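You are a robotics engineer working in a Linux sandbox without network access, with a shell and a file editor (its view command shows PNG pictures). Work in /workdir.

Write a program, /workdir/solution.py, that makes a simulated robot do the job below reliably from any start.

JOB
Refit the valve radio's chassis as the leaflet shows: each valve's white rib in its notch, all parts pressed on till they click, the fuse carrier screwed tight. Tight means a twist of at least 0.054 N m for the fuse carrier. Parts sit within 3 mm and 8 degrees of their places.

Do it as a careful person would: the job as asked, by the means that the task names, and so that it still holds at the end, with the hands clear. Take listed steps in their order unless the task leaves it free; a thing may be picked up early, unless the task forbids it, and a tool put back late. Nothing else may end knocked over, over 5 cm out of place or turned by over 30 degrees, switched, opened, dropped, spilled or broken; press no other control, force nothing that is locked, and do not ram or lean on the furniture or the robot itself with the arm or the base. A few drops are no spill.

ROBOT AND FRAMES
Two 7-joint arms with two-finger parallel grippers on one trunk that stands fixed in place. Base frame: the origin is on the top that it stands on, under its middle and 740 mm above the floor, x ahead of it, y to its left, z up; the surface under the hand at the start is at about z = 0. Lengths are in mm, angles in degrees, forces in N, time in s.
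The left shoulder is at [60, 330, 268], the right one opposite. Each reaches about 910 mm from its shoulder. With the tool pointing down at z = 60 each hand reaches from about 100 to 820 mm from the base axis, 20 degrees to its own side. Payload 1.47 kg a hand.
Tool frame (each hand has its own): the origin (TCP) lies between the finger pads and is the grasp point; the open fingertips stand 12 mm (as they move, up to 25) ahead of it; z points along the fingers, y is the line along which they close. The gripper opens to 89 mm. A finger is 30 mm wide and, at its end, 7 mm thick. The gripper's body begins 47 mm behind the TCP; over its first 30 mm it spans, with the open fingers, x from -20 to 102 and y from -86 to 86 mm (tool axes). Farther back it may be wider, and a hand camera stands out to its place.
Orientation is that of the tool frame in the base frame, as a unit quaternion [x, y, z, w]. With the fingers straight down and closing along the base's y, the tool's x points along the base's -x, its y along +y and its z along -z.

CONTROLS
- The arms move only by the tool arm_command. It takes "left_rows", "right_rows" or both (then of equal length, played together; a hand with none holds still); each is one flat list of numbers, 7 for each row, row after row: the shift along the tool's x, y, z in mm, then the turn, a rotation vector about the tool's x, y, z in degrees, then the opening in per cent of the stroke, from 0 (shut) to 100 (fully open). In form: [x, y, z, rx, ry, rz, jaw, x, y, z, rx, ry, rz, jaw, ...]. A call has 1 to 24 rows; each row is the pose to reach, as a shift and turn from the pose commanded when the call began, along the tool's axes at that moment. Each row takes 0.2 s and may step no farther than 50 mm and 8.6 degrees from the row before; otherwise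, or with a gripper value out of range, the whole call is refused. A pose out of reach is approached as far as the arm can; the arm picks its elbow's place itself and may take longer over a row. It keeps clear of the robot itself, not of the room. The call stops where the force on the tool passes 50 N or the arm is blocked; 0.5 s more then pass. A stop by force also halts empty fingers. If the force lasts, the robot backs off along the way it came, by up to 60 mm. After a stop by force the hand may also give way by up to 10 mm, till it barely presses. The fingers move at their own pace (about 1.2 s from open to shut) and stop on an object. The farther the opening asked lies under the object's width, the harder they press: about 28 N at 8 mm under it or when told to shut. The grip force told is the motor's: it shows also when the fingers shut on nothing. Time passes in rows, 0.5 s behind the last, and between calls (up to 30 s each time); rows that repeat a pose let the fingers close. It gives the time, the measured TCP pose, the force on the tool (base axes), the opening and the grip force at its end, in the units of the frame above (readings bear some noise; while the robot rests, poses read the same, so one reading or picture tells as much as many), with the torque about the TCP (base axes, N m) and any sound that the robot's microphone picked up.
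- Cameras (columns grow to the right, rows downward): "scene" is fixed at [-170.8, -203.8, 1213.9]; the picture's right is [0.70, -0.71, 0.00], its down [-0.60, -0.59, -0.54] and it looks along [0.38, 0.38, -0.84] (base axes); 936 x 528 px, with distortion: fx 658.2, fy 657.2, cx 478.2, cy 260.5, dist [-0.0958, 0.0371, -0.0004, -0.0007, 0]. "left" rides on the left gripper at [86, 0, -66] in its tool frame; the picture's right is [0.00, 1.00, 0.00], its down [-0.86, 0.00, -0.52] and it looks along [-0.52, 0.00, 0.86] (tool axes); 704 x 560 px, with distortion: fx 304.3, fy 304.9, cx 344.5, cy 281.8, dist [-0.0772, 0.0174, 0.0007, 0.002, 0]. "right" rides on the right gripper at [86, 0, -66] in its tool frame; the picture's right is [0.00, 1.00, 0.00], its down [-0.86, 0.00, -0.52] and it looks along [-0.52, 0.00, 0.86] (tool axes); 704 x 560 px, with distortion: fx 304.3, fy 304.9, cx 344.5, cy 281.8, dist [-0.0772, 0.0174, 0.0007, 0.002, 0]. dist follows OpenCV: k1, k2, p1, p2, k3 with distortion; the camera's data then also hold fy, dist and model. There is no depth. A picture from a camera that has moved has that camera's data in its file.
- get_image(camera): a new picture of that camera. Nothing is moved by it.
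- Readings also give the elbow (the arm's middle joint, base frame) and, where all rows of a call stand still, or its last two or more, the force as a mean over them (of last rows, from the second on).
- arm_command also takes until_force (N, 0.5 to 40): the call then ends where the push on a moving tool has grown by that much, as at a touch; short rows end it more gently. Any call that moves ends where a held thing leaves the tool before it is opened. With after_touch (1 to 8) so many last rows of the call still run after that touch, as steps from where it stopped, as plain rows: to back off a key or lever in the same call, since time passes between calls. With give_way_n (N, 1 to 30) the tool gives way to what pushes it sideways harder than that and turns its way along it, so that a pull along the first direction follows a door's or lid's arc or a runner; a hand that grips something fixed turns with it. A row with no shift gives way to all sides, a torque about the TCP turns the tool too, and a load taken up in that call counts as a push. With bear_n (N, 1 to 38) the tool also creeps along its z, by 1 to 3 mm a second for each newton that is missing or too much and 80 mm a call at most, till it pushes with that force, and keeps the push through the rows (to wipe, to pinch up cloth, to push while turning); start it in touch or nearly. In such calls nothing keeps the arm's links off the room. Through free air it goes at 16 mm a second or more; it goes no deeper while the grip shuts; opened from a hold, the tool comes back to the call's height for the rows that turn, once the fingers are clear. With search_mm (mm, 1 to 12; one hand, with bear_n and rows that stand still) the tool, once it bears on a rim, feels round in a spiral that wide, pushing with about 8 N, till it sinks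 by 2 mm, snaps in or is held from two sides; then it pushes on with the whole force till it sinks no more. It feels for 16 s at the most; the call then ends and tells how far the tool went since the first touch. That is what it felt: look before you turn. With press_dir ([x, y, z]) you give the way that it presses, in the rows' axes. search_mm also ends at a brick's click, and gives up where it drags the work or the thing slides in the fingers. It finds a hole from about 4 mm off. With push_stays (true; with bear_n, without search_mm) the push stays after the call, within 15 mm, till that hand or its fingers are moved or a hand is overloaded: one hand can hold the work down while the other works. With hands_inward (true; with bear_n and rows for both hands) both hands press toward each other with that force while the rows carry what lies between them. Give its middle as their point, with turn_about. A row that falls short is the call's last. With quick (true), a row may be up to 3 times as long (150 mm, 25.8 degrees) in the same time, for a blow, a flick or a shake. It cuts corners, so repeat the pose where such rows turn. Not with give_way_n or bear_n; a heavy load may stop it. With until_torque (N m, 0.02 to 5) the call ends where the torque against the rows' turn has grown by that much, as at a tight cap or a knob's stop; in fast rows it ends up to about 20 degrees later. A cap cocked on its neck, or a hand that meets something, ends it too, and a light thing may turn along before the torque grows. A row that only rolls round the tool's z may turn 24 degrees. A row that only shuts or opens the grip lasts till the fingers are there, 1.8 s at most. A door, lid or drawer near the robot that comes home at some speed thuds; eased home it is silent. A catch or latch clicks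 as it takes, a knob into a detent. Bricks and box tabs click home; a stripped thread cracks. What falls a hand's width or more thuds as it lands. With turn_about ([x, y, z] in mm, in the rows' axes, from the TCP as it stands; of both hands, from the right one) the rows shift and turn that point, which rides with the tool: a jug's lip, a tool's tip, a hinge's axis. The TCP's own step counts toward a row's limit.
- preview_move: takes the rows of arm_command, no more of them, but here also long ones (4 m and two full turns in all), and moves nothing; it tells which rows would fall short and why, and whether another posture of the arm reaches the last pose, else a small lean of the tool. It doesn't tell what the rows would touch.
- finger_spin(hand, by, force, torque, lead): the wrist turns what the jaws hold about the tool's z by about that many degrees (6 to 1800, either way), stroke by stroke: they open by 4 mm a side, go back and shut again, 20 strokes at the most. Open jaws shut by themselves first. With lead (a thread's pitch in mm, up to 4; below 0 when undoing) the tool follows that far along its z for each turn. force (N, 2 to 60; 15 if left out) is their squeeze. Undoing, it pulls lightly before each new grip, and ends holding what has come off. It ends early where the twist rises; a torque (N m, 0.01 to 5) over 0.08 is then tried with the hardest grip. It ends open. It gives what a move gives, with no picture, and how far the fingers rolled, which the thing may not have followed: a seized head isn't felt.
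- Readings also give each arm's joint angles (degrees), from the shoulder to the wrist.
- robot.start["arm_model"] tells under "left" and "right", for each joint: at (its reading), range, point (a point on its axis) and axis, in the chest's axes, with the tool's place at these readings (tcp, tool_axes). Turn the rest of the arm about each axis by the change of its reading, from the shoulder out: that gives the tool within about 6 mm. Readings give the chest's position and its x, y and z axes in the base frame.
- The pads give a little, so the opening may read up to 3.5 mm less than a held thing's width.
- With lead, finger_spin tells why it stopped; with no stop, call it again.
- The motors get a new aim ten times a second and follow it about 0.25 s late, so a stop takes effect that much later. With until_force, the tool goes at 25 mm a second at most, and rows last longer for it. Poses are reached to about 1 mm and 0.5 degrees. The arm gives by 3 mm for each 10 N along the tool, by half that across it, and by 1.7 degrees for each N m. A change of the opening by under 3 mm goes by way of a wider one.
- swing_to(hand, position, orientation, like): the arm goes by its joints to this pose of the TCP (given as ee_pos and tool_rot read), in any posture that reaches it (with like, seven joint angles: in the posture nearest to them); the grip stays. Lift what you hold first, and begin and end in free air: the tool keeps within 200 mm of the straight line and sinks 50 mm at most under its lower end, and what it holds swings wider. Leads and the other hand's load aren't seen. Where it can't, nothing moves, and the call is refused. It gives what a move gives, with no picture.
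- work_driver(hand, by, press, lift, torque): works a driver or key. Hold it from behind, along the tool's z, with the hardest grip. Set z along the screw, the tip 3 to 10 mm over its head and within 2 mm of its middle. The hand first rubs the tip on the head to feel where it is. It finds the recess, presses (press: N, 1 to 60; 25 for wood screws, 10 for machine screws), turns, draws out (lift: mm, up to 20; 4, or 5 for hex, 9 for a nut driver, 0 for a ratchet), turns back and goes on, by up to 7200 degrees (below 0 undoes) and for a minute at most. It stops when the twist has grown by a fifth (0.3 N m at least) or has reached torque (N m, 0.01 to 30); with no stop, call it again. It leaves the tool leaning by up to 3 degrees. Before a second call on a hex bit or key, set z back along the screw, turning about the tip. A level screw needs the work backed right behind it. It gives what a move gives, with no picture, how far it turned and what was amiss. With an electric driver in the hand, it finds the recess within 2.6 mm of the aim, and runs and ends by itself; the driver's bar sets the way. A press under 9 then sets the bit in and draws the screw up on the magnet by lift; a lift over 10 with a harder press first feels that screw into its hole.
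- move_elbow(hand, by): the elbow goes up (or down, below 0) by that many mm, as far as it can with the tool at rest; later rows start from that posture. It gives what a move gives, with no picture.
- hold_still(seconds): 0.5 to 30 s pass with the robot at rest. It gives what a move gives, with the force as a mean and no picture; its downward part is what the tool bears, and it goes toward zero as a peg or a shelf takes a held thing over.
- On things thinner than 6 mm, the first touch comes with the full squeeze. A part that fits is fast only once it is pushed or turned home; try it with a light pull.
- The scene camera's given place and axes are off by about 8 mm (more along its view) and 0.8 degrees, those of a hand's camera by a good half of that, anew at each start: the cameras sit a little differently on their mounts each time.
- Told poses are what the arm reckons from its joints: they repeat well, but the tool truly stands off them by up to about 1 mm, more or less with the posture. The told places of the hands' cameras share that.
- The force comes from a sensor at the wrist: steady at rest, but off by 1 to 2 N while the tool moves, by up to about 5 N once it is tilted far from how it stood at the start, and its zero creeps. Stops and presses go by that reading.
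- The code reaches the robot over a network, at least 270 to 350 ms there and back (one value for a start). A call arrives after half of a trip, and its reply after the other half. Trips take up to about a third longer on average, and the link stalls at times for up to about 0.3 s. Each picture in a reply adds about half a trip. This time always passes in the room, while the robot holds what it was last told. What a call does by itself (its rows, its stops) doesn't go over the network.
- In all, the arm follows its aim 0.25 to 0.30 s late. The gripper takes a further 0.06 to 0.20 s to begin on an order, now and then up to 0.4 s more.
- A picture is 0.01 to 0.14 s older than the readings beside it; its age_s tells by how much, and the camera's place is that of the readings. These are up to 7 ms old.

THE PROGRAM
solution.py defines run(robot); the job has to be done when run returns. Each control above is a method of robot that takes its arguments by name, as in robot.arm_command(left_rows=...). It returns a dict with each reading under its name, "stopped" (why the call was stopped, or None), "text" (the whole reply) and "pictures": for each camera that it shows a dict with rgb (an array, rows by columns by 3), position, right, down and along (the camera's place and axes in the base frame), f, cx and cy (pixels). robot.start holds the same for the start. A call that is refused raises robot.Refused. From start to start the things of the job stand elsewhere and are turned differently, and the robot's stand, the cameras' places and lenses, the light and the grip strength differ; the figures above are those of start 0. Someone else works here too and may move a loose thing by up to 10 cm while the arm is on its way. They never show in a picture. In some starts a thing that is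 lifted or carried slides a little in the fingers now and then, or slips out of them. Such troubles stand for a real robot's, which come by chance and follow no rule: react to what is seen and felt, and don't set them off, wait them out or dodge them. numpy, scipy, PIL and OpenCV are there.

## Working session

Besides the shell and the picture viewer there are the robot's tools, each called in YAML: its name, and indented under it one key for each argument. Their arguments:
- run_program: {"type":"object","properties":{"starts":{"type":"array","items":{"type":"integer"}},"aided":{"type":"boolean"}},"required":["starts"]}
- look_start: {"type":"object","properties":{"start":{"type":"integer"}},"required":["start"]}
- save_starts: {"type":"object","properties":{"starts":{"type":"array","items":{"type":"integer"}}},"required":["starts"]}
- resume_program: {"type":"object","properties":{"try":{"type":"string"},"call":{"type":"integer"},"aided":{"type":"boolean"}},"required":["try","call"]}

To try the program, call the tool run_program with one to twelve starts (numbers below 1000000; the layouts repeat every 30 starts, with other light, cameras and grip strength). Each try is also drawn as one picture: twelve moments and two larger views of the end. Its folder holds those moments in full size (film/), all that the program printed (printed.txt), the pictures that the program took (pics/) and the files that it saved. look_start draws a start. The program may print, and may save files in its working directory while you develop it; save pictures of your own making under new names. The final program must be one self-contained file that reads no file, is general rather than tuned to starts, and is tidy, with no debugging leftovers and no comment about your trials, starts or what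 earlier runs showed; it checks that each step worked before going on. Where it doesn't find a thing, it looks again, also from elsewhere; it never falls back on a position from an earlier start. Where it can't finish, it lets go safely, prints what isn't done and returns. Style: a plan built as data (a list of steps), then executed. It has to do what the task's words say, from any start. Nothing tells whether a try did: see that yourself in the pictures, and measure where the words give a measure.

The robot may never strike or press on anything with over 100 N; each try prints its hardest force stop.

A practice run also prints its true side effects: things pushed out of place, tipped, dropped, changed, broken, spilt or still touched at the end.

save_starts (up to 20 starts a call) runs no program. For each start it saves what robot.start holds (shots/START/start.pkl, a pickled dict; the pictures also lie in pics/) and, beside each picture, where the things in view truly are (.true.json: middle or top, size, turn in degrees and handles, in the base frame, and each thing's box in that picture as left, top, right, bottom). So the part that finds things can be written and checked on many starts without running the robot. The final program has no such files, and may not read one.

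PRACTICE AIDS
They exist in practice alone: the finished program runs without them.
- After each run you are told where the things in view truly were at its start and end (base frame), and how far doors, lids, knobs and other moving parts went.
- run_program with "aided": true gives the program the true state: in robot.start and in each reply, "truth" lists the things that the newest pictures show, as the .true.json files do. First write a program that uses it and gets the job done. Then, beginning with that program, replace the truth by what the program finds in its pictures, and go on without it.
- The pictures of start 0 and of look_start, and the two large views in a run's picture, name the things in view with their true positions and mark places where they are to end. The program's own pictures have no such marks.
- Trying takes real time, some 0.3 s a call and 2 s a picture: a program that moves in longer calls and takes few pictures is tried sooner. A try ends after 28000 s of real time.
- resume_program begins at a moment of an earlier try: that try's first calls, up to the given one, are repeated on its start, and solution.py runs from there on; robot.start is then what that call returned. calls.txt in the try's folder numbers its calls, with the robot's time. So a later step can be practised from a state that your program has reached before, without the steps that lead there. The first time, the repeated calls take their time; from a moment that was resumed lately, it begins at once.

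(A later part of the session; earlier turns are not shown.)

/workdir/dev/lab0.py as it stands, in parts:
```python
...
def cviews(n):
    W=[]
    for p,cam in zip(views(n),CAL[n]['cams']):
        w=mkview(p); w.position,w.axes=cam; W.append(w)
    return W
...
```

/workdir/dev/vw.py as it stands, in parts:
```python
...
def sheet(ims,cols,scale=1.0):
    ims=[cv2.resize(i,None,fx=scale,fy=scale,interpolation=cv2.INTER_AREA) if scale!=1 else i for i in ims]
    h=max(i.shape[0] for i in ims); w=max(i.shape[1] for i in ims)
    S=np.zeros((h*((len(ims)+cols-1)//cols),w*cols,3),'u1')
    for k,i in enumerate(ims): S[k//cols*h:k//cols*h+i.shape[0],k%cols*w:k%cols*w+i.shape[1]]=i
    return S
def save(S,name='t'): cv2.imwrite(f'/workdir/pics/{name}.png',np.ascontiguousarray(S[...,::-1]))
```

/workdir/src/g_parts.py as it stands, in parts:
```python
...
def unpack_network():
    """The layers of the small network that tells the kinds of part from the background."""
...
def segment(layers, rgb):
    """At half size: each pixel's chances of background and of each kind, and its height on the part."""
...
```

```bash
cd /workdir; cat src/g_parts.py dev/net.py dev/packnet.py
```

```text
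@dataclass(eq=False)
class Thing:
    """One part, where it was last seen."""
    kind: Kind
    foot: np.ndarray
    axes: np.ndarray
    doubt: float = 0.0
    seen: int = 0
    stripes: np.ndarray = field(default_factory=lambda: np.zeros((2, 180)))
    failed: list = field(default_factory=list)

    @property
    def middle(self):
        return self.foot + self.axes[:, 2] * self.kind.height / 2

    @property
    def standing(self):
        return self.axes[2, 2] > 0.95

    def rings(self, count=24):
        return self.foot + self.kind.rings(count) @ self.axes.T

    def prism(self):
        kind, top = self.kind, self.rings(8)[..., 2].max()
        if abs(self.axes[2, 2]) < 0.95:
            return prism(self.middle, (kind.height / 2, max(kind.radius, kind.breadth)), bearing(self.axes[:, 2]), top)
        if kind.breadth:
            return prism(self.middle, (kind.radius, kind.breadth), bearing(self.axes[:, 0]), top)
        return prism(self.middle, (0, 0), 0, top, kind.radius)

    def moved(self, change):
        """The same part shifted, and turned about its middle."""
        axes = spin(change[3:]) @ self.axes
        return Thing(self.kind, self.middle + change[:3] - axes[:, 2] * self.kind.height / 2, axes)


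# ---------------------------------------------------------------- finding parts in a picture

def unpack_network():
    """The layers of the small network that tells the kinds of part from the background."""
    packed = zlib.decompress(base64.b85decode("".join(NETWORK.split())))
    layers, at = {}, 0
    for name, (taps, inputs, outputs) in NETWORK_SHAPE.items():
        scale, bias = np.frombuffer(packed, "<f2", 2 * outputs, at).astype(np.float32).reshape(2, -1)
        weights = np.frombuffer(packed, np.int8, taps * inputs * outputs, at + 4 * outputs)
        layers[name] = weights.reshape(taps, inputs, outputs) * scale, bias
        at += 4 * outputs + weights.size
    return layers


def segment(layers, rgb):
    """At half size: each pixel's chances of background and of each kind, and its height on the part."""
    def mix(name, image):
        return image @ layers[name][0][0] + layers[name][1]

    def convolve(name, image, spread=1):
        (weights, bias), (rows, columns, _) = layers[name], image.shape
        padded = np.pad(np.maximum(image, 0), ((spread, spread), (spread, spread), (0, 0)))
        image = image + bias
        for tap, (i, j) in zip(weights, itertools.product((0, spread, 2 * spread), repeat=2)):
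            image += padded[i:i + rows, j:j + columns] @ tap
        return image

    def gather(image, size):
        patches = np.lib.stride_tricks.sliding_window_view(image, (size, size, image.shape[2]))[::2, ::2]
        return patches.reshape(*patches.shape[:2], -1)

    rows, columns, _ = rgb.shape
    image = (tone(rgb) - np.float32((4.7, 4.5, 4.2))) @ np.float32(((0.6, 1.8, 1.5), (0.6, 0, -3), (0.6, -1.8, 1.5)))
    image = np.pad(image, ((1, 1 + -rows % 16), (1, 1 + -columns % 16), (0, 0)), "edge")
    levels = [convolve("e1", mix("stem", gather(image, 4)))]
    for level in "234":
        levels.append(convolve("e" + level, mix("d" + level, gather(np.maximum(levels[-1], 0), 2))))
    image = convolve("f4", levels.pop(), 2)
    for level in "321":
        image = convolve("g" + level, levels.pop() + mix("u" + level, np.maximum(image, 0)).repeat(2, 0).repeat(2, 1))
    image = mix("out", np.maximum(image, 0))[:rows // 2, :columns // 2]
    odds = np.exp(image[..., :-1] - image[..., :-1].max(-1, keepdims=True))
    return odds / odds.sum(-1, keepdims=True), (image[..., -1].clip(-1, 1) + 1) / 2


class Sighting:
    """The parts in one picture: fits their shapes to the pixels that the network gives to their kind."""

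    SLIDE, SLIDE_AND_TURN = np.eye(6)[[0, 1]], np.eye(6)[[0, 1, 5]]

    def __init__(self, view, layers, fixed):
        self.view, self.fixed = view, fixed
        self.chances, self.heights = segment(layers, view.rgb)
        self.labels = self.chances.argmax(-1)
        self.unclaimed = self.labels > 0

    def hulls(self, thing):
        """The thing's slices, each as its outline's corners in space and in the picture."""
        rings = thing.rings()
        slices = np.concatenate([rings[:-1], rings[1:]], 1)
        pixels = self.view.project(slices)
        corners = [cv2.convexHull(each.astype(np.float32), returnPoints=False)[:, 0] for each in pixels]
        return [(slices[i, which], pixels[i, which]) for i, which in enumerate(corners)]

    def contour(self, thing):
        """Points on the thing's outline, and the outward direction in the picture at each."""
        hulls, points, normals = self.hulls(thing), [], []
        outward = [unit((np.roll(pixels, -1, 0) - pixels)[:, ::-1] * (1, -1)) for _, pixels in hulls]
        for (corners, pixels), directions in zip(hulls, outward):
            run = np.r_[0, np.cumsum(length(np.roll(pixels, -1, 0) - pixels))]
            edge, share = np.divmod(np.interp(np.arange(1, run[-1], 3), run, np.arange(len(run))), 1)
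            edge = edge.astype(int)
            points.append(corners[edge] + share[:, None] * (np.roll(corners, -1, 0) - corners)[edge])
            normals.append(directions[edge])
        points, normals = np.concatenate(points), np.concatenate(normals)
        probes = self.view.project(points) + 0.3 * normals
        outer = np.all([(probes @ directions.T > (pixels * directions).sum(-1)).any(-1)
                        for (_, pixels), directions in zip(hulls, outward)], 0)
        return points[outer], normals[outer]

    def silhouette(self, thing):
        mask = np.zeros(self.labels.shape, np.uint8)
        for _, pixels in self.hulls(thing):
            cv2.fillConvexPoly(mask, (8 * pixels - 4).round().astype(np.int32), 1, cv2.LINE_4, 4)
        return mask

    def in_sight(self, points):
        return self.view.sees(points)[0] & ~hidden(self.view.position, points, self.fixed)

    def refine(self, thing, moves, leash=30.0):
        """Shift and turn a thing, by these moves only, till its outline lies on the edge of its pixels."""
        own = np.dstack([self.chances[..., KINDS.index(thing.kind) + 1], self.chances[..., 0]])
        total, information = np.zeros(len(moves)), np.eye(len(moves)) / leash ** 2
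        scale = self.view.focal[0] / length(thing.middle - self.view.position)
        fitted = thing.moved(np.zeros(6))
        for window in 3 + scale * np.array([7, 4, 2, 1]):
            points, normals = self.contour(fitted)
            seen = self.in_sight(points)
            if seen.sum() < 8:
                break
            points, normals = points[seen], normals[seen]
            pixels, steps = self.view.project(points), np.arange(-window, window + 0.1, 0.5)
            inside, ground = np.moveaxis(sample(own, (pixels[:, None] + normals[:, None] * steps[:, None] - 0.5) / 2), -1, 0)
            lead, rows = inside - ground, np.arange(len(points))
            edges = (lead[:, :-1] > 0) & (lead[:, 1:] <= 0) & (inside[:, :-1] > 0.3)
            at = np.where(edges, abs(steps[:-1] + 0.25), np.inf).argmin(1)
            shifts = steps[at] + 0.5 * lead[rows, at] / np.maximum(lead[rows, at] - lead[rows, at + 1], 1e-6)
            flows = moves[:, None, :3] + np.cross(np.radians(moves[:, None, 3:]), points - fitted.middle)
            rates = ((self.view.project(points + 0.1 * flows) - pixels) * normals).sum(-1).T / 0.1
            change = np.zeros(len(moves))
            for _ in range(3):
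                weights = edges.any(1) / (1 + ((shifts - rates @ change) / (0.25 * window)) ** 2) / 6
                information = rates.T @ (weights[:, None] * rates) + np.eye(len(moves)) / leash ** 2
                change = np.linalg.solve(information, rates.T @ (weights * shifts) - total / leash ** 2)
            total += change
            fitted = thing.moved(total @ moves)
        fitted.doubt = math.sqrt(np.linalg.inv(information)[:2, :2].trace()) + 0.3 / scale
        return fitted

    def support(self, thing):
        """How much of the thing is in plain view, and how much of that is shown as its kind."""
        rings = thing.rings(8)
        rings = 0.7 * rings + 0.3 * rings.mean(1, keepdims=True)
        levels = np.linspace(0.1, 0.9, 7) * thing.kind.height
        shares = np.array([np.interp(levels, [z for z, _ in thing.kind.profile], row) for row in np.eye(len(rings))])
        points = np.tensordot(shares.T, rings, 1).reshape(-1, 3)
        column, row = (self.view.project(points) // 2).clip(0, self.view.size // 2 - 1).astype(int).T
        own = self.labels[row, column] == KINDS.index(thing.kind) + 1
        plain = self.in_sight(points) & (own | (self.labels[row, column] == 0))
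        return plain.mean(), own[plain].mean() if plain.any() else 0.0

    def claim(self, thing):
        """Mark a thing's pixels as accounted for."""
        own = self.labels == KINDS.index(thing.kind) + 1
        self.unclaimed &= ~(own & (cv2.dilate(self.silhouette(thing), np.ones((5, 5))) > 0))

    def guesses(self, kind, pixels, heights, level):
        """Ways in which a part of this kind could make these pixels: standing, then lying."""
        votes = self.view.on_level(pixels, level + heights * kind.height)
        few = votes[::1 + len(votes) // 150]
        crowd = length(few[:, None, :2] - few[:, :2]) < 1.2 * kind.radius + kind.breadth / 2
        foot = np.r_[few[crowd[crowd.sum(1).argmax()], :2].mean(0), level]
        foot[:2] += 0.4 * kind.radius * unit(foot - self.view.position)[:2]
        for yaw in np.arange(0, 360 / kind.symmetry, 30) if kind.breadth else [0]:
            yield Thing(kind, foot, turn(2, yaw))
        spots = self.view.on_level(pixels, level + kind.radius)
        middle = spots.mean(0)
        uphill = (heights - heights.mean()) @ (spots - middle)
        longest = np.linalg.svd(spots - middle, full_matrices=False)[2][0]
        for way in (longest * np.sign(longest @ uphill + 1e-9), uphill):
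            axes = turn(2, bearing(way)) @ turn(1, 90)
            yield Thing(kind, middle - axes[:, 2] * kind.height / 2, axes)

    def agreement(self, thing, patch):
        """How well a thing's silhouette and the heights on it agree with a patch of pixels, 0 to 1."""
        mask = self.silhouette(thing) > 0
        row, column = np.nonzero(mask & patch)
        if len(row) < 4:
            return 0.0
        rays = self.view.rays(np.c_[column, row][::1 + len(row) // 100] * 2 + 0.5)
        heights = self.heights[row, column][::1 + len(row) // 100] * thing.kind.height
        spines = thing.foot + heights[:, None] * thing.axes[:, 2] - self.view.position
        apart = length(np.cross(spines, rays)) - math.hypot(thing.kind.radius, thing.kind.breadth)
        plain, shown = self.support(thing)
        return shown * (plain > 0.2) * math.sqrt(len(row) / patch.sum()) * (apart < 3).mean()

    def things(self, levels):
        """The parts that account for the unclaimed pixels; levels tells what a spot may stand on."""
        found = []
        for label in np.unique(self.labels[self.unclaimed]):
            kind = KINDS[label - 1]
            for _ in range(6):
                count, patches, sizes, _ = cv2.connectedComponentsWithStats(
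                    (self.unclaimed & (self.labels == label)).astype(np.uint8))
                if count < 2 or sizes[1:, cv2.CC_STAT_AREA].max() < 10:
                    break
                patch = patches == 1 + sizes[1:, cv2.CC_STAT_AREA].argmax()
                thing = self.explain(kind, patch, levels)
                if thing:
                    found.append(thing)
                    self.claim(thing)
                else:
                    self.unclaimed &= ~patch
        return found

    def explain(self, kind, patch, levels):
        row, column = np.nonzero(patch)
        pixels, best, chosen = np.c_[column, row] * 2 + 0.5, 0.5, None
        for level in (0.0, PLATE_TOP):
            spot = self.view.on_level(pixels.mean(0), level + kind.radius)
            scale = self.view.focal[0] / length(spot - self.view.position)
            if scale < 0.4 or level not in levels(spot) or 4 * len(row) < 0.6 * (scale * kind.radius) ** 2:
                continue
            for guess in self.guesses(kind, pixels, self.heights[row, column], level):
                if guess.standing or best < 0.85:
                    thing = self.refine(guess, self.SLIDE if guess.standing and not kind.breadth else self.SLIDE_AND_TURN)
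                    score = self.agreement(thing, patch) - 0.06 * (not thing.standing) - 0.06 * (level > 0)
                    if score > best:
                        best, chosen = score, thing
        if chosen:
            chosen.doubt += 20 * max(0.0, 0.9 - best)
        return chosen

    def stripes(self, thing):
        """Round a standing valve's base, in steps of 2 degrees: weighted whiteness, and the weights."""
        outward = circle(1, 0, 180)
        points = thing.foot + 13.2 * outward[:, None] + np.array([3.0, 5.5, 8, 10.5])[:, None] * UP
        offsets = self.view.position - points
        facing = (unit(offsets) * outward[:, None]).sum(-1)
        eave = max((radius - 13.2) / (height - 10.5) for height, radius in thing.kind.profile[2:])
        pixels = self.view.project(points)
        labels = sample(self.chances[..., KINDS.index(thing.kind) + 1], (pixels - 0.5) / 2)
        plain = (self.in_sight(points) & (labels > 0.3)).all(1) & (facing[:, 0] > 0.22 + 0.6 * eave)
        whiteness = np.sort(tone(sample(self.view.smooth, pixels).min(-1)), 1)[:, :2].mean(1)
        if plain.sum() < 20:
            return np.zeros((2, 180))
        weights = plain * (facing[:, 0] * self.view.focal[0] / length(offsets[:, 0])) ** 4
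        return np.array([weights * (whiteness - np.percentile(whiteness[plain], 30)), weights])


def rib_bearing(stripes):
    """Where the white rib points, or None where it has not been seen."""
    whiteness = stripes[0] / (stripes[1] + 1e-4)
    peak = np.convolve(np.tile(whiteness, 3), np.ones(5), "same")[180:360].argmax()
    near = np.arange(peak - 7, peak + 8)
    if whiteness[peak] < 0.4:
        return None
    return 2 * np.average(near, weights=np.maximum(whiteness[near % 180] - 0.5 * whiteness[peak], 0))
import numpy as np, cv2, pickle, glob, sys, time, os
from scipy.linalg.blas import sgemm
cv2.setNumThreads(1)
C=[16,24,32,32]; NOUT=17
# name: (taps, cin, cout)
SPEC={'stem':(1,48,16),'e1':(9,16,16),'d2':(1,64,24),'e2':(9,24,24),'d3':(1,96,32),'e3':(9,32,32),'d4':(1,128,32),'e4':(9,32,32),'f4':(9,32,32),
      'u3':(1,32,32),'g3':(9,32,32),'u2':(1,32,24),'g2':(9,24,24),'u1':(1,24,16),'g1':(9,16,16),'out':(1,16,NOUT)}
def init(rng):
    P={}
    for k,(t,a,b) in SPEC.items():
        P[k]=(rng.normal(size=(t,a,b))*np.sqrt((2 if t==1 and k[0]!='u' else .5)/(t*a))).astype('f4'); P[k+'b']=np.zeros(b,'f4')
    P['out']*=.2; P['outb'][0]=4; return P
def acc(c,a,b): sgemm(1.,b.T,a.T,1.,c.T,overwrite_c=1)
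class Net:
    def __init__(s,P): s.P=P; s.G={k:np.zeros_like(v) for k,v in P.items()}
    def lin(s,k,x):
        W=s.P[k][0]; X=x.reshape(-1,x.shape[-1]); y=X@W; y+=s.P[k+'b']
        def back(g,need=True):
            g=g.reshape(-1,g.shape[-1]); s.G[k][0]+=X.T@g; s.G[k+'b']+=np.ones(len(g),'f4')@g
            return (g@W.T).reshape(x.shape) if need else None
        return y.reshape(x.shape[:-1]+(-1,)),back
    def res(s,k,x,d=1):
        """x + conv(relu(x))"""
        H,Wd,c=x.shape; Wp=Wd+2*d; xp=np.zeros((H+2*d+1,Wp,c),'f4'); np.maximum(x,0,out=xp[d:d+H,d:d+Wd]); X=xp.reshape(-1,c); M=H*Wp; W=s.P[k]
        offs=[i*d*Wp+j*d for i in range(3) for j in range(3)]; y=np.empty((M,c),'f4'); y[:]=s.P[k+'b']
        for t,o in enumerate(offs): acc(y,X[o:o+M],W[t])
        def back(g):
            gp=np.zeros((H,Wp,c),'f4'); gp[:,:Wd]=g; gp=gp.reshape(-1,c); dX=np.zeros_like(X); s.G[k+'b']+=np.ones(M,'f4')@gp; Wt=np.ascontiguousarray(W.transpose(0,2,1))
            for t,o in enumerate(offs): s.G[k][t]+=X[o:o+M].T@gp; acc(dX[o:o+M],gp,Wt[t])
            r=dX.reshape(xp.shape)[d:d+H,d:d+Wd]*(x>0); r+=g; return r
        return x+y.reshape(H,Wp,c)[:,:Wd],back
    def run(s,x):
        H,W,_=x.shape; xp=np.pad(x,((1,1),(1,1),(0,0)),'edge'); col=np.lib.stride_tricks.sliding_window_view(xp,(4,4,3))[::2,::2,0].reshape(H//2,W//2,48)
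        a,b0=s.lin('stem',col); a1,b1=s.res('e1',a); T=[]; skips=[a1]; a=a1
        for l in '234':
            h,w,c=a.shape; m=a>0; z=(a*m).reshape(h//2,2,w//2,2,c).transpose(0,2,1,3,4).reshape(h//2,w//2,4*c)
            z,bd=s.lin('d'+l,z); a,be=s.res('e'+l,z); T.append((m,bd,be)); skips.append(a)
        a,bf=s.res('f4',a,2); U=[]
        for l in '321':
            m=a>0; z,bu=s.lin('u'+l,a*m); sk=skips[int(l)-1]; h,w,c=z.shape
            z=(sk.reshape(h,2,w,2,c)+z[:,None,:,None]).reshape(sk.shape); a,bg=s.res('g'+l,z); U.append((m,bu,bg))
        mo=a>0; y,bo=s.lin('out',a*mo)
        def back(g):
            g=bo(g)*mo; gs=[]
            for m,bu,bg in U[::-1]:
                g=bg(g); gs.append(g); g=bu(g[::2,::2]+g[1::2,::2]+g[::2,1::2]+g[1::2,1::2])*m
            g=bf(g)
            for (m,bd,be),gk in zip(T[::-1],gs[::-1]):
                g=bd(be(g)); h,w,c=g.shape; g=g.reshape(h,w,2,2,c//4).transpose(0,2,1,3,4).reshape(m.shape)*m; g+=gk
            b0(b1(g),False)
        return y,back
MIX=np.array([[.6,1.8,1.5],[.6,0,-3.],[.6,-1.8,1.5]],'f4')
def prep(rgb): return (np.log(rgb.astype('f4')+12)-np.array([4.7,4.5,4.2],'f4'))@MIX
def crops(d,rng,n,S=160):
    im=cv2.imdecode(d['jpg'],1)[...,::-1].astype('f4'); lab=cv2.imdecode(d['lab'],1); lab[...,2]=1-lab[...,2]; H,W=im.shape[:2]
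    for _ in range(n):
        if d['cen'] and rng.random()<.72:
            cen=np.array(d['cen']); w=np.array([1,1,1,1,1.5,1.5,.8,1,1.2,1.5,1.2,1.7,1.2,.8,.7])[cen[:,2].astype(int)]*(cen[:,3] if cen.shape[1]>3 else 1); c=cen[rng.choice(len(cen),p=w/w.sum()),:2]+rng.uniform(-45,45,2)
        else: c=rng.uniform((50,50),(W-50,H-50))
        c=c.clip(55,(W-55,H-55)); sc=np.exp(rng.uniform(-.25,.3)); an=rng.uniform(0,6.284); A=sc*np.array([[np.cos(an),-np.sin(an)],[np.sin(an),np.cos(an)]])@np.diag([rng.choice((-1,1)),np.exp(rng.normal(0,.04))])
        x=cv2.warpAffine(im,np.c_[A,c-A@[(S-1)/2]*1 if 0 else c-A@np.full(2,(S-1)/2)],(S,S),flags=cv2.INTER_LINEAR|cv2.WARP_INVERSE_MAP,borderMode=cv2.BORDER_REPLICATE)
        y=cv2.warpAffine(lab,np.c_[2*A,c-A@np.full(2,(S-2)/2)],(S//2,S//2),flags=cv2.INTER_NEAREST|cv2.WARP_INVERSE_MAP)
        r=rng.random()
        if r<.25: x=cv2.GaussianBlur(x,(0,0),rng.uniform(.4,1.1))
        elif r<.55: x=(x+rng.uniform(.3,1.2)*(x-cv2.GaussianBlur(x,(0,0),1))).clip(0,255)
        g=x@np.full((3,1),1/3,'f4'); x=(g+(x-g)*np.float32(np.exp(rng.normal(0,.1)))).clip(0,255)
        x=100*(x/100)**np.float32(np.exp(rng.normal(0,.08)))*np.exp(rng.normal(0,.2)+rng.normal(0,.05,3)).astype('f4')
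        x+=rng.standard_normal((S,S,1),dtype='f4')*np.float32(rng.uniform(0,4))
        yield prep(x.clip(0,255)),y
def loss(y,t):
    z=y[...,:16]; z=np.exp(z-z.max(-1,keepdims=True)); p=z/(z@np.ones((16,1),'f4')); c=t[...,0].astype(int); ok=t[...,2].astype('f4'); fg=c>0
    w=ok*(1+2*cv2.dilate(fg.astype('u1'),np.ones((7,7)))).astype('f4'); pt=np.take_along_axis(p,c[...,None],-1); np.put_along_axis(p,c[...,None],pt-1,-1)
    g=np.empty_like(y); g[...,:16]=p*w[...,None]; e=y[...,16]-(t[...,1]/np.float32(127.5)-1); m=ok*fg; g[...,16]=(e*4).clip(-1,1)*m*1.5
    return g/np.float32(c.size),np.array([(-np.log(pt[...,0]+1e-9)*w).mean(),(abs(e)*m).sum(),m.sum(),((pt[...,0]<.5)*m).sum(),((pt[...,0]<.5)*ok*~fg).sum()])
def ortho(G):
    X=G/(np.linalg.norm(G)+1e-12); tr=X.shape[0]>X.shape[1]; X=X.T if tr else X
    for _ in range(5): A=X@X.T; X=3.4445*X+(-4.775*A+2.0315*A@A)@X
    return X.T if tr else X
if __name__=='__main__':
    out,steps,lr0=sys.argv[1],int(sys.argv[2]),float(sys.argv[3]); rng=np.random.default_rng(int(time.time()))
    P=pickle.load(open(sys.argv[4],'rb')) if len(sys.argv)>4 else init(rng); N=Net(P)
    hold=set(eval(os.environ.get('HOLD','[]'))); D=[d for f in glob.glob('/workdir/data/*.pkl') for d in pickle.load(open(f,'rb')) if d['n']%30 not in hold]
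    pw=np.array([d.get('w',1.) for d in D]); pw/=pw.sum(); print(len(D),sum(v.size for v in P.values()),flush=True)
    M={k:np.zeros_like(v) for k,v in P.items()}; V={k:np.zeros_like(v) for k,v in P.items()}; pool=[]; st=0; t0=time.time()
    for it in range(1,steps+1):
        lr=lr0*min(1,it/100,(steps-it+1)/(.6*steps)+.01)
        while len(pool)<150: pool+=list(crops(D[rng.choice(len(D),p=pw)],rng,4))
        for _ in range(8):
            x,t=pool.pop(rng.integers(len(pool))); y,back=N.run(x); g,l=loss(y,t); back(g); st=st+l
        for k in P:
            g=N.G[k]; M[k]=.93*M[k]+.07*g
            if k in SPEC and k!='out':
                u=(.93*M[k]+.07*g).reshape(-1,g.shape[-1]); P[k]*=np.float32(1-lr*.02); P[k]-=np.float32(lr)*ortho(u).reshape(g.shape)
            else: V[k]=.99*V[k]+.01*g*g; P[k]-=np.float32(lr*.3)*M[k]/(np.sqrt(V[k]/(1-.99**it))+1e-7)
            g[:]=0
        if it%250==0 or it==30:
            print(it,round(time.time()-t0),'loss %.4f h %.3f miss %.3f fp %.3f'%(st[0]/2000,st[1]/st[2]/2,st[3]/st[2],st[4]/st[2]),flush=True); st=0; pickle.dump(P,open(out,'wb'))
    pickle.dump(P,open(out,'wb'))
import pickle,sys,zlib,base64,numpy as np
sys.path.insert(0,'/workdir/dev'); from net import SPEC
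P=pickle.load(open(sys.argv[1],'rb')); L=int(sys.argv[2]); b=b''
for k,(t,i,o) in SPEC.items():
    W=P[k]; lv=L*(4 if k in('stem','out') else 1); sc=np.maximum(np.sqrt((W**2).mean((0,1)))*3/lv,abs(W).max((0,1))/127).astype('<f2')
    b+=sc.tobytes()+P[k+'b'].astype('<f2').tobytes()+(W/sc.astype('f4')).round().clip(-127,127).astype('i1').tobytes()
z=zlib.compressobj(9,8,15,9,zlib.Z_HUFFMAN_ONLY); s=base64.b85encode(z.compress(b)+z.flush()).decode()
items=[f'"{k}": {v}' for k,v in SPEC.items()]; rows=[', '.join(items[i:i+4]) for i in range(0,len(items),4)]
open('/workdir/src/y_net.py','w').write('\n\n# ---------------------------------------------------------------- the network\'s layers: taps, inputs, outputs; its weights\n\nNETWORK_SHAPE = {\n    '+',\n    '.join(rows)+'}\nNETWORK = """\n'+'\n'.join(s[i:i+120] for i in range(0,len(s),120))+'\n"""\n'); print(len(s))
```

```bash
cd /workdir; cat dev/core.py dev/vw.py dev/lab0.py dev/labels.py dev/s1.py dev/mock0.py
```

```text
import sys,glob,json,time; sys.path.insert(0,'/workdir/dev')
from vw import *
for f in sorted(glob.glob('/workdir/src/[a-y]_*.py')): exec(compile(open(f).read(),f,'exec'))
np.set_printoptions(precision=2,suppress=True,linewidth=170)
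LAY={int(k):v for k,v in json.load(open('/workdir/dev/layouts.json')).items()}
def screens(p): return np.concatenate([np.r_[arm_balls(h,p['joints'][h]),carry_balls(hand_balls(p['opening'][h]),*tool_pose(h,p['joints'][h]))] for h in HANDS])
def mkview(p): return View(p['hand'],p,screens(p))
import pickle,glob,cv2,numpy as np
def folder(n): return (glob.glob(f'/workdir/runs/008_start{n}')+glob.glob(f'/workdir/runs/009_start{n}')+glob.glob(f'/workdir/runs/010_start{n}'))[0]
def views(n):
    V=pickle.load(open(folder(n)+'/views.pkl','rb'))
    for p in V: p['rgb']=cv2.imdecode(p['rgb'],1)
    return V
def sheet(ims,cols,scale=1.0):
    ims=[cv2.resize(i,None,fx=scale,fy=scale,interpolation=cv2.INTER_AREA) if scale!=1 else i for i in ims]
    h=max(i.shape[0] for i in ims); w=max(i.shape[1] for i in ims)
    S=np.zeros((h*((len(ims)+cols-1)//cols),w*cols,3),'u1')
    for k,i in enumerate(ims): S[k//cols*h:k//cols*h+i.shape[0],k%cols*w:k%cols*w+i.shape[1]]=i
    return S
def save(S,name='t'): cv2.imwrite(f'/workdir/pics/{name}.png',np.ascontiguousarray(S[...,::-1]))
from core import *
CAL=pickle.load(open('cal.pkl','rb')); LEAF=json.load(open('leaf.json'))
def cviews(n):
    W=[]
    for p,cam in zip(views(n),CAL[n]['cams']):
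        w=mkview(p); w.position,w.axes=cam; W.append(w)
    return W
def med(W,grid,maxang=52):
    S=[]
    for w in W:
        px=w.project(grid); ok=w.clear(px)&(-unit(grid-w.position)[...,2]>np.cos(np.radians(maxang)))
        if ok.any(): S.append(np.where(ok[...,None],sample(w.smooth,px),np.nan).astype('f2'))
    import warnings; warnings.simplefilter('ignore')
    if not S: return np.zeros(grid.shape,'f4')
    S=np.sort(np.array(S),0); k=(~np.isnan(S[...,:1])).sum(0,keepdims=True); return np.nan_to_num(np.take_along_axis(S,np.maximum(k-1,0)//2+0*S[:1].astype(bool),0)[0]).astype('f4')
if __name__=='__main__':
  for n in range(30):
    W=cviews(n); y=LEAF[str(n)][1]
    out={z:med(W,level_grid((-80,y-560),(720,y+640),2,z),60) for z in (17,34)}
    pickle.dump(out,open(f'/tmp/mos{n}.pkl','wb'))
from lab0 import *
import os
ROOM=json.load(open('/workdir/dev/room.json')); PARTS=json.load(open('/workdir/dev/parts.json'))
def kind_of(name):
    name=name.replace(' wave','')
    return [k for k in KINDS if k.name.endswith(name)][0]
def truth_pose(t):
    k=kind_of(t['name']); c=np.array(t['centre'],float)
    A=turn(2,t['yaw']-(90 if k.symmetry==1 else 0))
    return k,c-A[:,2]*k.height/2,A
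def box_hit(eye,P,c,yaw,lo,hi):
    R=turn(2,yaw) if np.isscalar(yaw) else yaw; o=(eye-c)@R; d=(P-eye)@R; d[abs(d)<1e-9]=1e-9; a=(np.array(lo)-o)/d; b=(np.array(hi)-o)/d
    tn=np.minimum(a,b).max(-1); tf=np.maximum(a,b).min(-1); return (tn<tf)&(tn<1-1.5/length(d))&(tf>0)
def render(w,things,chs,leaf,balls,tool):
    """things: (kind,foot,axes,hide_below). labels: class, height, ignore"""
    H,Wd=w.rgb.shape[:2]; cls=np.zeros((H,Wd),'u1'); hgt=np.zeros((H,Wd),'u1'); ign=np.zeros((H,Wd),'u1'); zb=np.full((H,Wd),1e9,'f4'); cen=[]
    for k,foot,A,*rest in things:
        R=k.rings(32)@A.T+foot; loc=(R.reshape(-1,3)-w.position)@w.axes
        if (loc[:,2]<.35*length(loc)).any(): continue
        px=w.project(R); lo=np.maximum(px.min((0,1)).astype(int)-1,0); hi=np.minimum(px.max((0,1)).astype(int)+2,(Wd,H))
        if (hi<=lo).any(): continue
        m=np.zeros(((hi-lo)[::-1]*4),'u1'); q=((px-lo+.5)*4-.5)*16
        for a,b in zip(q,q[1:]): cv2.fillConvexPoly(m,cv2.convexHull(np.r_[a,b].round().astype('i4')),255,8,4)
        m=cv2.resize(m,None,fx=.25,fy=.25,interpolation=cv2.INTER_AREA)>150; r,c=np.nonzero(m)
        if not len(r): continue
        r+=lo[1]; c+=lo[0]; d=w.rays(np.c_[c,r]); mid=foot+A[:,2]*k.height/2; rad=np.hypot(k.height/2,np.hypot(k.radius,k.breadth))+1
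        ts=(length(mid-w.position)+np.arange(-rad,rad,1.)).astype('f4'); X=((w.position-foot)@A).astype('f4')+(d@A).astype('f4')[:,None]*ts[:,None]
        pz,pr=np.array(k.profile).T; rr=np.interp(X[...,2],pz,pr)
        out=np.maximum(abs(X[...,0])-rr,abs(X[...,1])-k.breadth) if k.breadth else np.hypot(X[...,0],X[...,1])-rr
        out=np.maximum(out,abs(X[...,2]-k.height/2)-k.height/2); i=(out<=np.maximum(out.min(1,keepdims=True),0)).argmax(1); t=ts[i]; z=X[np.arange(len(i)),i,2]; P=w.position+d*t[:,None]
        occ=box_hit(w.position,P,chs[:3],chs[3],(-174.5,-107,0),(174.5,107,44.5))|box_hit(w.position,P,chs[:3],chs[3],(89,51,0),(167,101,81))|box_hit(w.position,P,np.zeros(3),0,(-110,-30,88),(70,30,105))
        if rest and rest[0]: occ|=rest[0](P,z)
        L=turn(2,leaf[2]); o=(w.position-[leaf[0],leaf[1],0])@L; e=(P-w.position)@L; nrm=np.array([267,0,-152.]); s=-(o@nrm)/(e@nrm); Q=o+e*s[:,None]; occ|=(s>0)&(s<1)&(abs(Q[:,1])<210)&(Q[:,2]>0)&(Q[:,2]<267)
        may=box_hit(w.position,P,np.array([leaf[0],leaf[1],0]),leaf[2],(100,-200,0),(200,200,170))
        B=balls[:,:3]-w.position; al=d@B.T; ds=np.sqrt(np.maximum((B*B).sum(1)-al**2,0)); front=(al>balls[:,3])&(al<t[:,None]); big=balls[:,3]>16
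        occ|=(front&(ds<balls[:,3]-np.where(big,12,.5))).any(1); may|=(front&(ds<balls[:,3]+np.where(big,6,2))).any(1)
        if tool:
            tp,tA,op=tool; tip=fingertip(op)
            for sg in (1,-1):
                F=tA*[1,sg,1]; occ|=box_hit(w.position,P,tp,F,(-14.3,op/2+.5,tip-50),(14.3,op/2+7,tip-.7)); may|=box_hit(w.position,P,tp,F,(-15.7,op/2+.5,tip-50),(15.7,op/2+14,tip+.7))
        ok=~occ&(t<zb[r,c]); r,c=r[ok],c[ok]; zb[r,c]=t[ok]; cls[r,c]=KINDS.index(k)+1; hgt[r,c]=(z[ok]/k.height).clip(0,1)*255; ign[r,c]=may[ok]|(length(mid-w.position)>3*w.focal[0])
        if (~ign[r,c].astype(bool)).sum()>30: cen.append((c.mean(),r.mean(),KINDS.index(k)))
    return np.dstack([cls,hgt,ign]),cen
MASTB=np.array([(0,0,25,48)]+[(-5-.23*(z-105),0,z,17.1) for z in range(60,800,14)],float)
def label_balls(p):
    B=screens(p); own=length(B[:,:3]-p['tcp'][0])<70
    return B[~(own&(B[:,3]<5))]
def pack(w,lab,cen,n): return dict(jpg=cv2.imencode('.jpg',w.rgb[...,::-1],[1,96,cv2.IMWRITE_JPEG_SAMPLING_FACTOR,cv2.IMWRITE_JPEG_SAMPLING_FACTOR_444])[1],lab=cv2.imencode('.png',lab)[1],cen=cen,n=n)
def overlay(rgb,lab):
    im=(rgb*1.3).clip(0,255).astype('u1'); e=cv2.morphologyEx(lab[...,0],cv2.MORPH_GRADIENT,np.ones((2,2)))>0; im[e]=(0,255,0); im[lab[...,2]>0]=(255,0,255); return im
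def static_things(n):
    T=[]
    for t in PARTS[str(n)]:
        if t['tilt']: k=kind_of(t['name']); A=turn(2,t['yaw']-90)@turn(1,90); T.append((k,np.array(t['centre'])-A[:,2]*k.height/2,A))
        else: T.append(truth_pose(t))
    return T
if __name__=='__main__':
    D=[]; os.makedirs('/workdir/data',exist_ok=True)
    for n in map(int,sys.argv[1:]):
        T=static_things(n); ims=[]
        for w,p in zip(cviews(n),views(n)):
            lab,cen=render(w,T,CAL[n]['state'][12:],ROOM[str(n)]['leaf'],np.r_[label_balls(p),MASTB],(*p['tcp'],p['opening'][p['hand']])); D.append(pack(w,lab,cen,n)); ims.append(overlay(w.rgb,lab))
        pickle.dump(D,open(f'/workdir/data/s{n}.pkl','wb')); D=[]
    save(sheet([ims[i] for i in (0,2,5,9,15,-1)],3,.95))
import os,json,pickle
LEAF=%s
def room_prisms(leaf,wall):
    x,y,yaw=leaf; P=[prism((0,wall+1000),(3000,1000),0,3000),prism((x+190+1000,0),(1000,3000),0,3000),prism((0,0),(10,0),0,800,45)]
    for z in range(0,270,30):
        P.append(prism(np.array([x,y,0])+turn(2,yaw)@[.577*z+100,0,0],(100,212),yaw,z+30))
    P.append(prism((x,y-1250),(150,550),0,330)); P.append(prism((350,y),(330,900),0,120))
    return P
CAM=np.array([86,0,-66.]); CAMR=np.array([[0,1,0],[-.857,0,-.515],[-.515,0,.857]]).T
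def run(robot):
    n=int(re.findall(r'start(\d+)',os.getcwd())[-1]); rng=np.random.default_rng(n); leaf=LEAF[str(n%%30)]
    A=Arms(robot); ob=room_prisms(leaf,max(leaf[1]+545,A.balls('left')[:,1].max()+60)); T=robot.start['truth']; T=T['things'] if isinstance(T,dict) else T
    ch=np.array([t for t in T if 'chassis' in t['name']][0]['centre']); parts=[np.array(t['centre']) for t in T if 'chassis' not in t['name']]
    out=[]
    def shot(h,tag):
        r=robot.get_image(camera=h); p=dict(r['pictures'][h]); p.update(hand=h,tag=tag,truth=r.get('truth'),tcp=A.pose(h),joints={k:A.joints(k) for k in HANDS},opening={k:A.opening(k) for k in HANDS}); p['rgb']=cv2.imencode('.png',p['rgb'])[1]; out.append(p); pickle.dump(out,open('views.pkl','wb'))
    def park(h):
        s=1 if h=='left' else -1
        for q1 in (-10,10,30,-30):
            q=np.array([q1,-25,0,135,0,70,A.joints(h)[6]])
            if (A.gaps(h,q,ob,hand_balls(88),A.balls(OTHER[h]))>25).all():
                try: A.swing(h,q,ob); return
                except Trouble as e: print(e)
    def look(h,target,dist,tag,yaws=None,pitches=(0,),row=0):
        Y,Pt=np.meshgrid(np.arange(0,360,15.) if yaws is None else yaws,pitches); R=tool_axes(Y.ravel(),Pt.ravel()); d=R@CAMR@unit(np.array([rng.uniform(-.25,.25),-.25+row,1])); pos=target-d*dist-R@CAM
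        q,c=A.settle(h,pos,R,ob,hand_balls(88),A.balls(OTHER[h])); c=c+rng.uniform(0,25,len(c))+3*np.nan_to_num(swing_time(A.joints(h),q))
        for i in np.argsort(c)[:3]:
            if c[i]>110: break
            try: A.swing(h,q[i],ob)
            except Trouble as e: print(e); continue
            A.move(h,jaw=rng.choice([88,88,50,42,36,30]) if tag=='part' else 88,dwell=2); shot(h,tag); return True
        return False
    for h in ('left','right'):
        park(OTHER[h]); s=1 if h=='left' else -1
        for dy in ((380,200) if s>0 else (-150,-330)):
            for x in (130,420):
                look(h,np.array([x,leaf[1]+dy,0]),rng.uniform(400,460),'survey',pitches=(0,15))
        for k in range(4): look(h,ch+rng.uniform(-40,40,3)*[1,1,0],rng.uniform(260,340),'chassis',yaws=np.arange(0,90,15.)+90*k,pitches=(0,-15,15)) or look(h,ch,rng.uniform(380,520),'chassis',yaws=np.arange(0,90,15.)+90*k,pitches=(0,-15,-30))
        mine=[p for p in parts if (p[1]>ch[1])==(s>0)]
        for i in rng.permutation(len(mine))[:5]: look(h,mine[i]+rng.uniform(-30,30,3)*[1,1,0],rng.uniform(230,300),'part',pitches=(0,0,-15,15))
    print(len(out),'views',A.reply['time'])
import pickle,json,glob,os,time,sys,numpy as np
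src=open('solution.py').read(); exec(src)
class Mock:
    class Refused(Exception): pass
    def __init__(s,n):
        s.start=pickle.load(open(f'/workdir/shots/{n}/start.pkl','rb')); s.start['truth']=json.load(open(glob.glob(f'/workdir/shots/{n}/pics/*scene.true.json')[0]))['things']; s.q={h:np.array(s.start[h+'_joint angles']) for h in HANDS}; s.t=0; s.ns=0
    def rep(s):
        r={'text':'','stopped':None,'time':s.t}
        for h in HANDS:
            p,R=tool_pose(h,s.q[h]); r.update({h+'_ee_pos':p,h+'_tool_rot':Rotation.from_matrix(R).as_quat(),h+'_joint angles':s.q[h],h+'_opening':88})
        return r
    def swing_to(s,hand,position,orientation,like): s.t+=swing_time(s.q[hand],np.array(like)); s.q[hand]=np.array(like); s.ns+=1; return s.rep()
    def arm_command(s,**k): s.t+=1.5; return s.rep()
    def get_image(s,camera): return {'pictures':{camera:{'rgb':np.zeros((2,2,3),'u1')}}}
for n in range(30):
    os.makedirs(f'/tmp/start{n}',exist_ok=True); os.chdir(f'/tmp/start{n}'); t=time.time(); m=Mock(n); run(m); print(n,m.ns,round(time.time()-t,1))
```

```bash
cd /workdir/dev; python3 packnet.py w1.pkl 12; cat > t9.py <<'EOF'
from labels import *
layers=unpack_network()
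PAL=np.array([(0,0,0),(150,90,40),(200,0,255),(255,255,0),(0,255,0),(255,255,255),(255,150,150),(255,128,0),(0,255,255),(0,80,255),(200,160,0),(255,0,0),(170,170,200),(255,0,160),(0,160,130),(120,200,80)],'u1')
n=int(sys.argv[1]); ims=[]
W=cviews(n)
for i in map(int,sys.argv[2:]):
    w=W[i]; t=time.time(); ch,h=segment(layers,w.rgb); print(time.time()-t)
    L=cv2.resize(ch.argmax(-1).astype('u1'),None,fx=2,fy=2,interpolation=0); im=(w.rgb*1.2).clip(0,255).astype('u1'); ims.append(im); im=im//2; im[L>0]=PAL[L[L>0]]; ims.append(im)
save(sheet(ims,4,.68))
EOF
python3 t9.py 3 0 2 5 9 15 20
```

```text
44189
0.14978384971618652
0.09524250030517578
0.08448219299316406
0.08595776557922363
0.08080577850341797
0.08568048477172852
```

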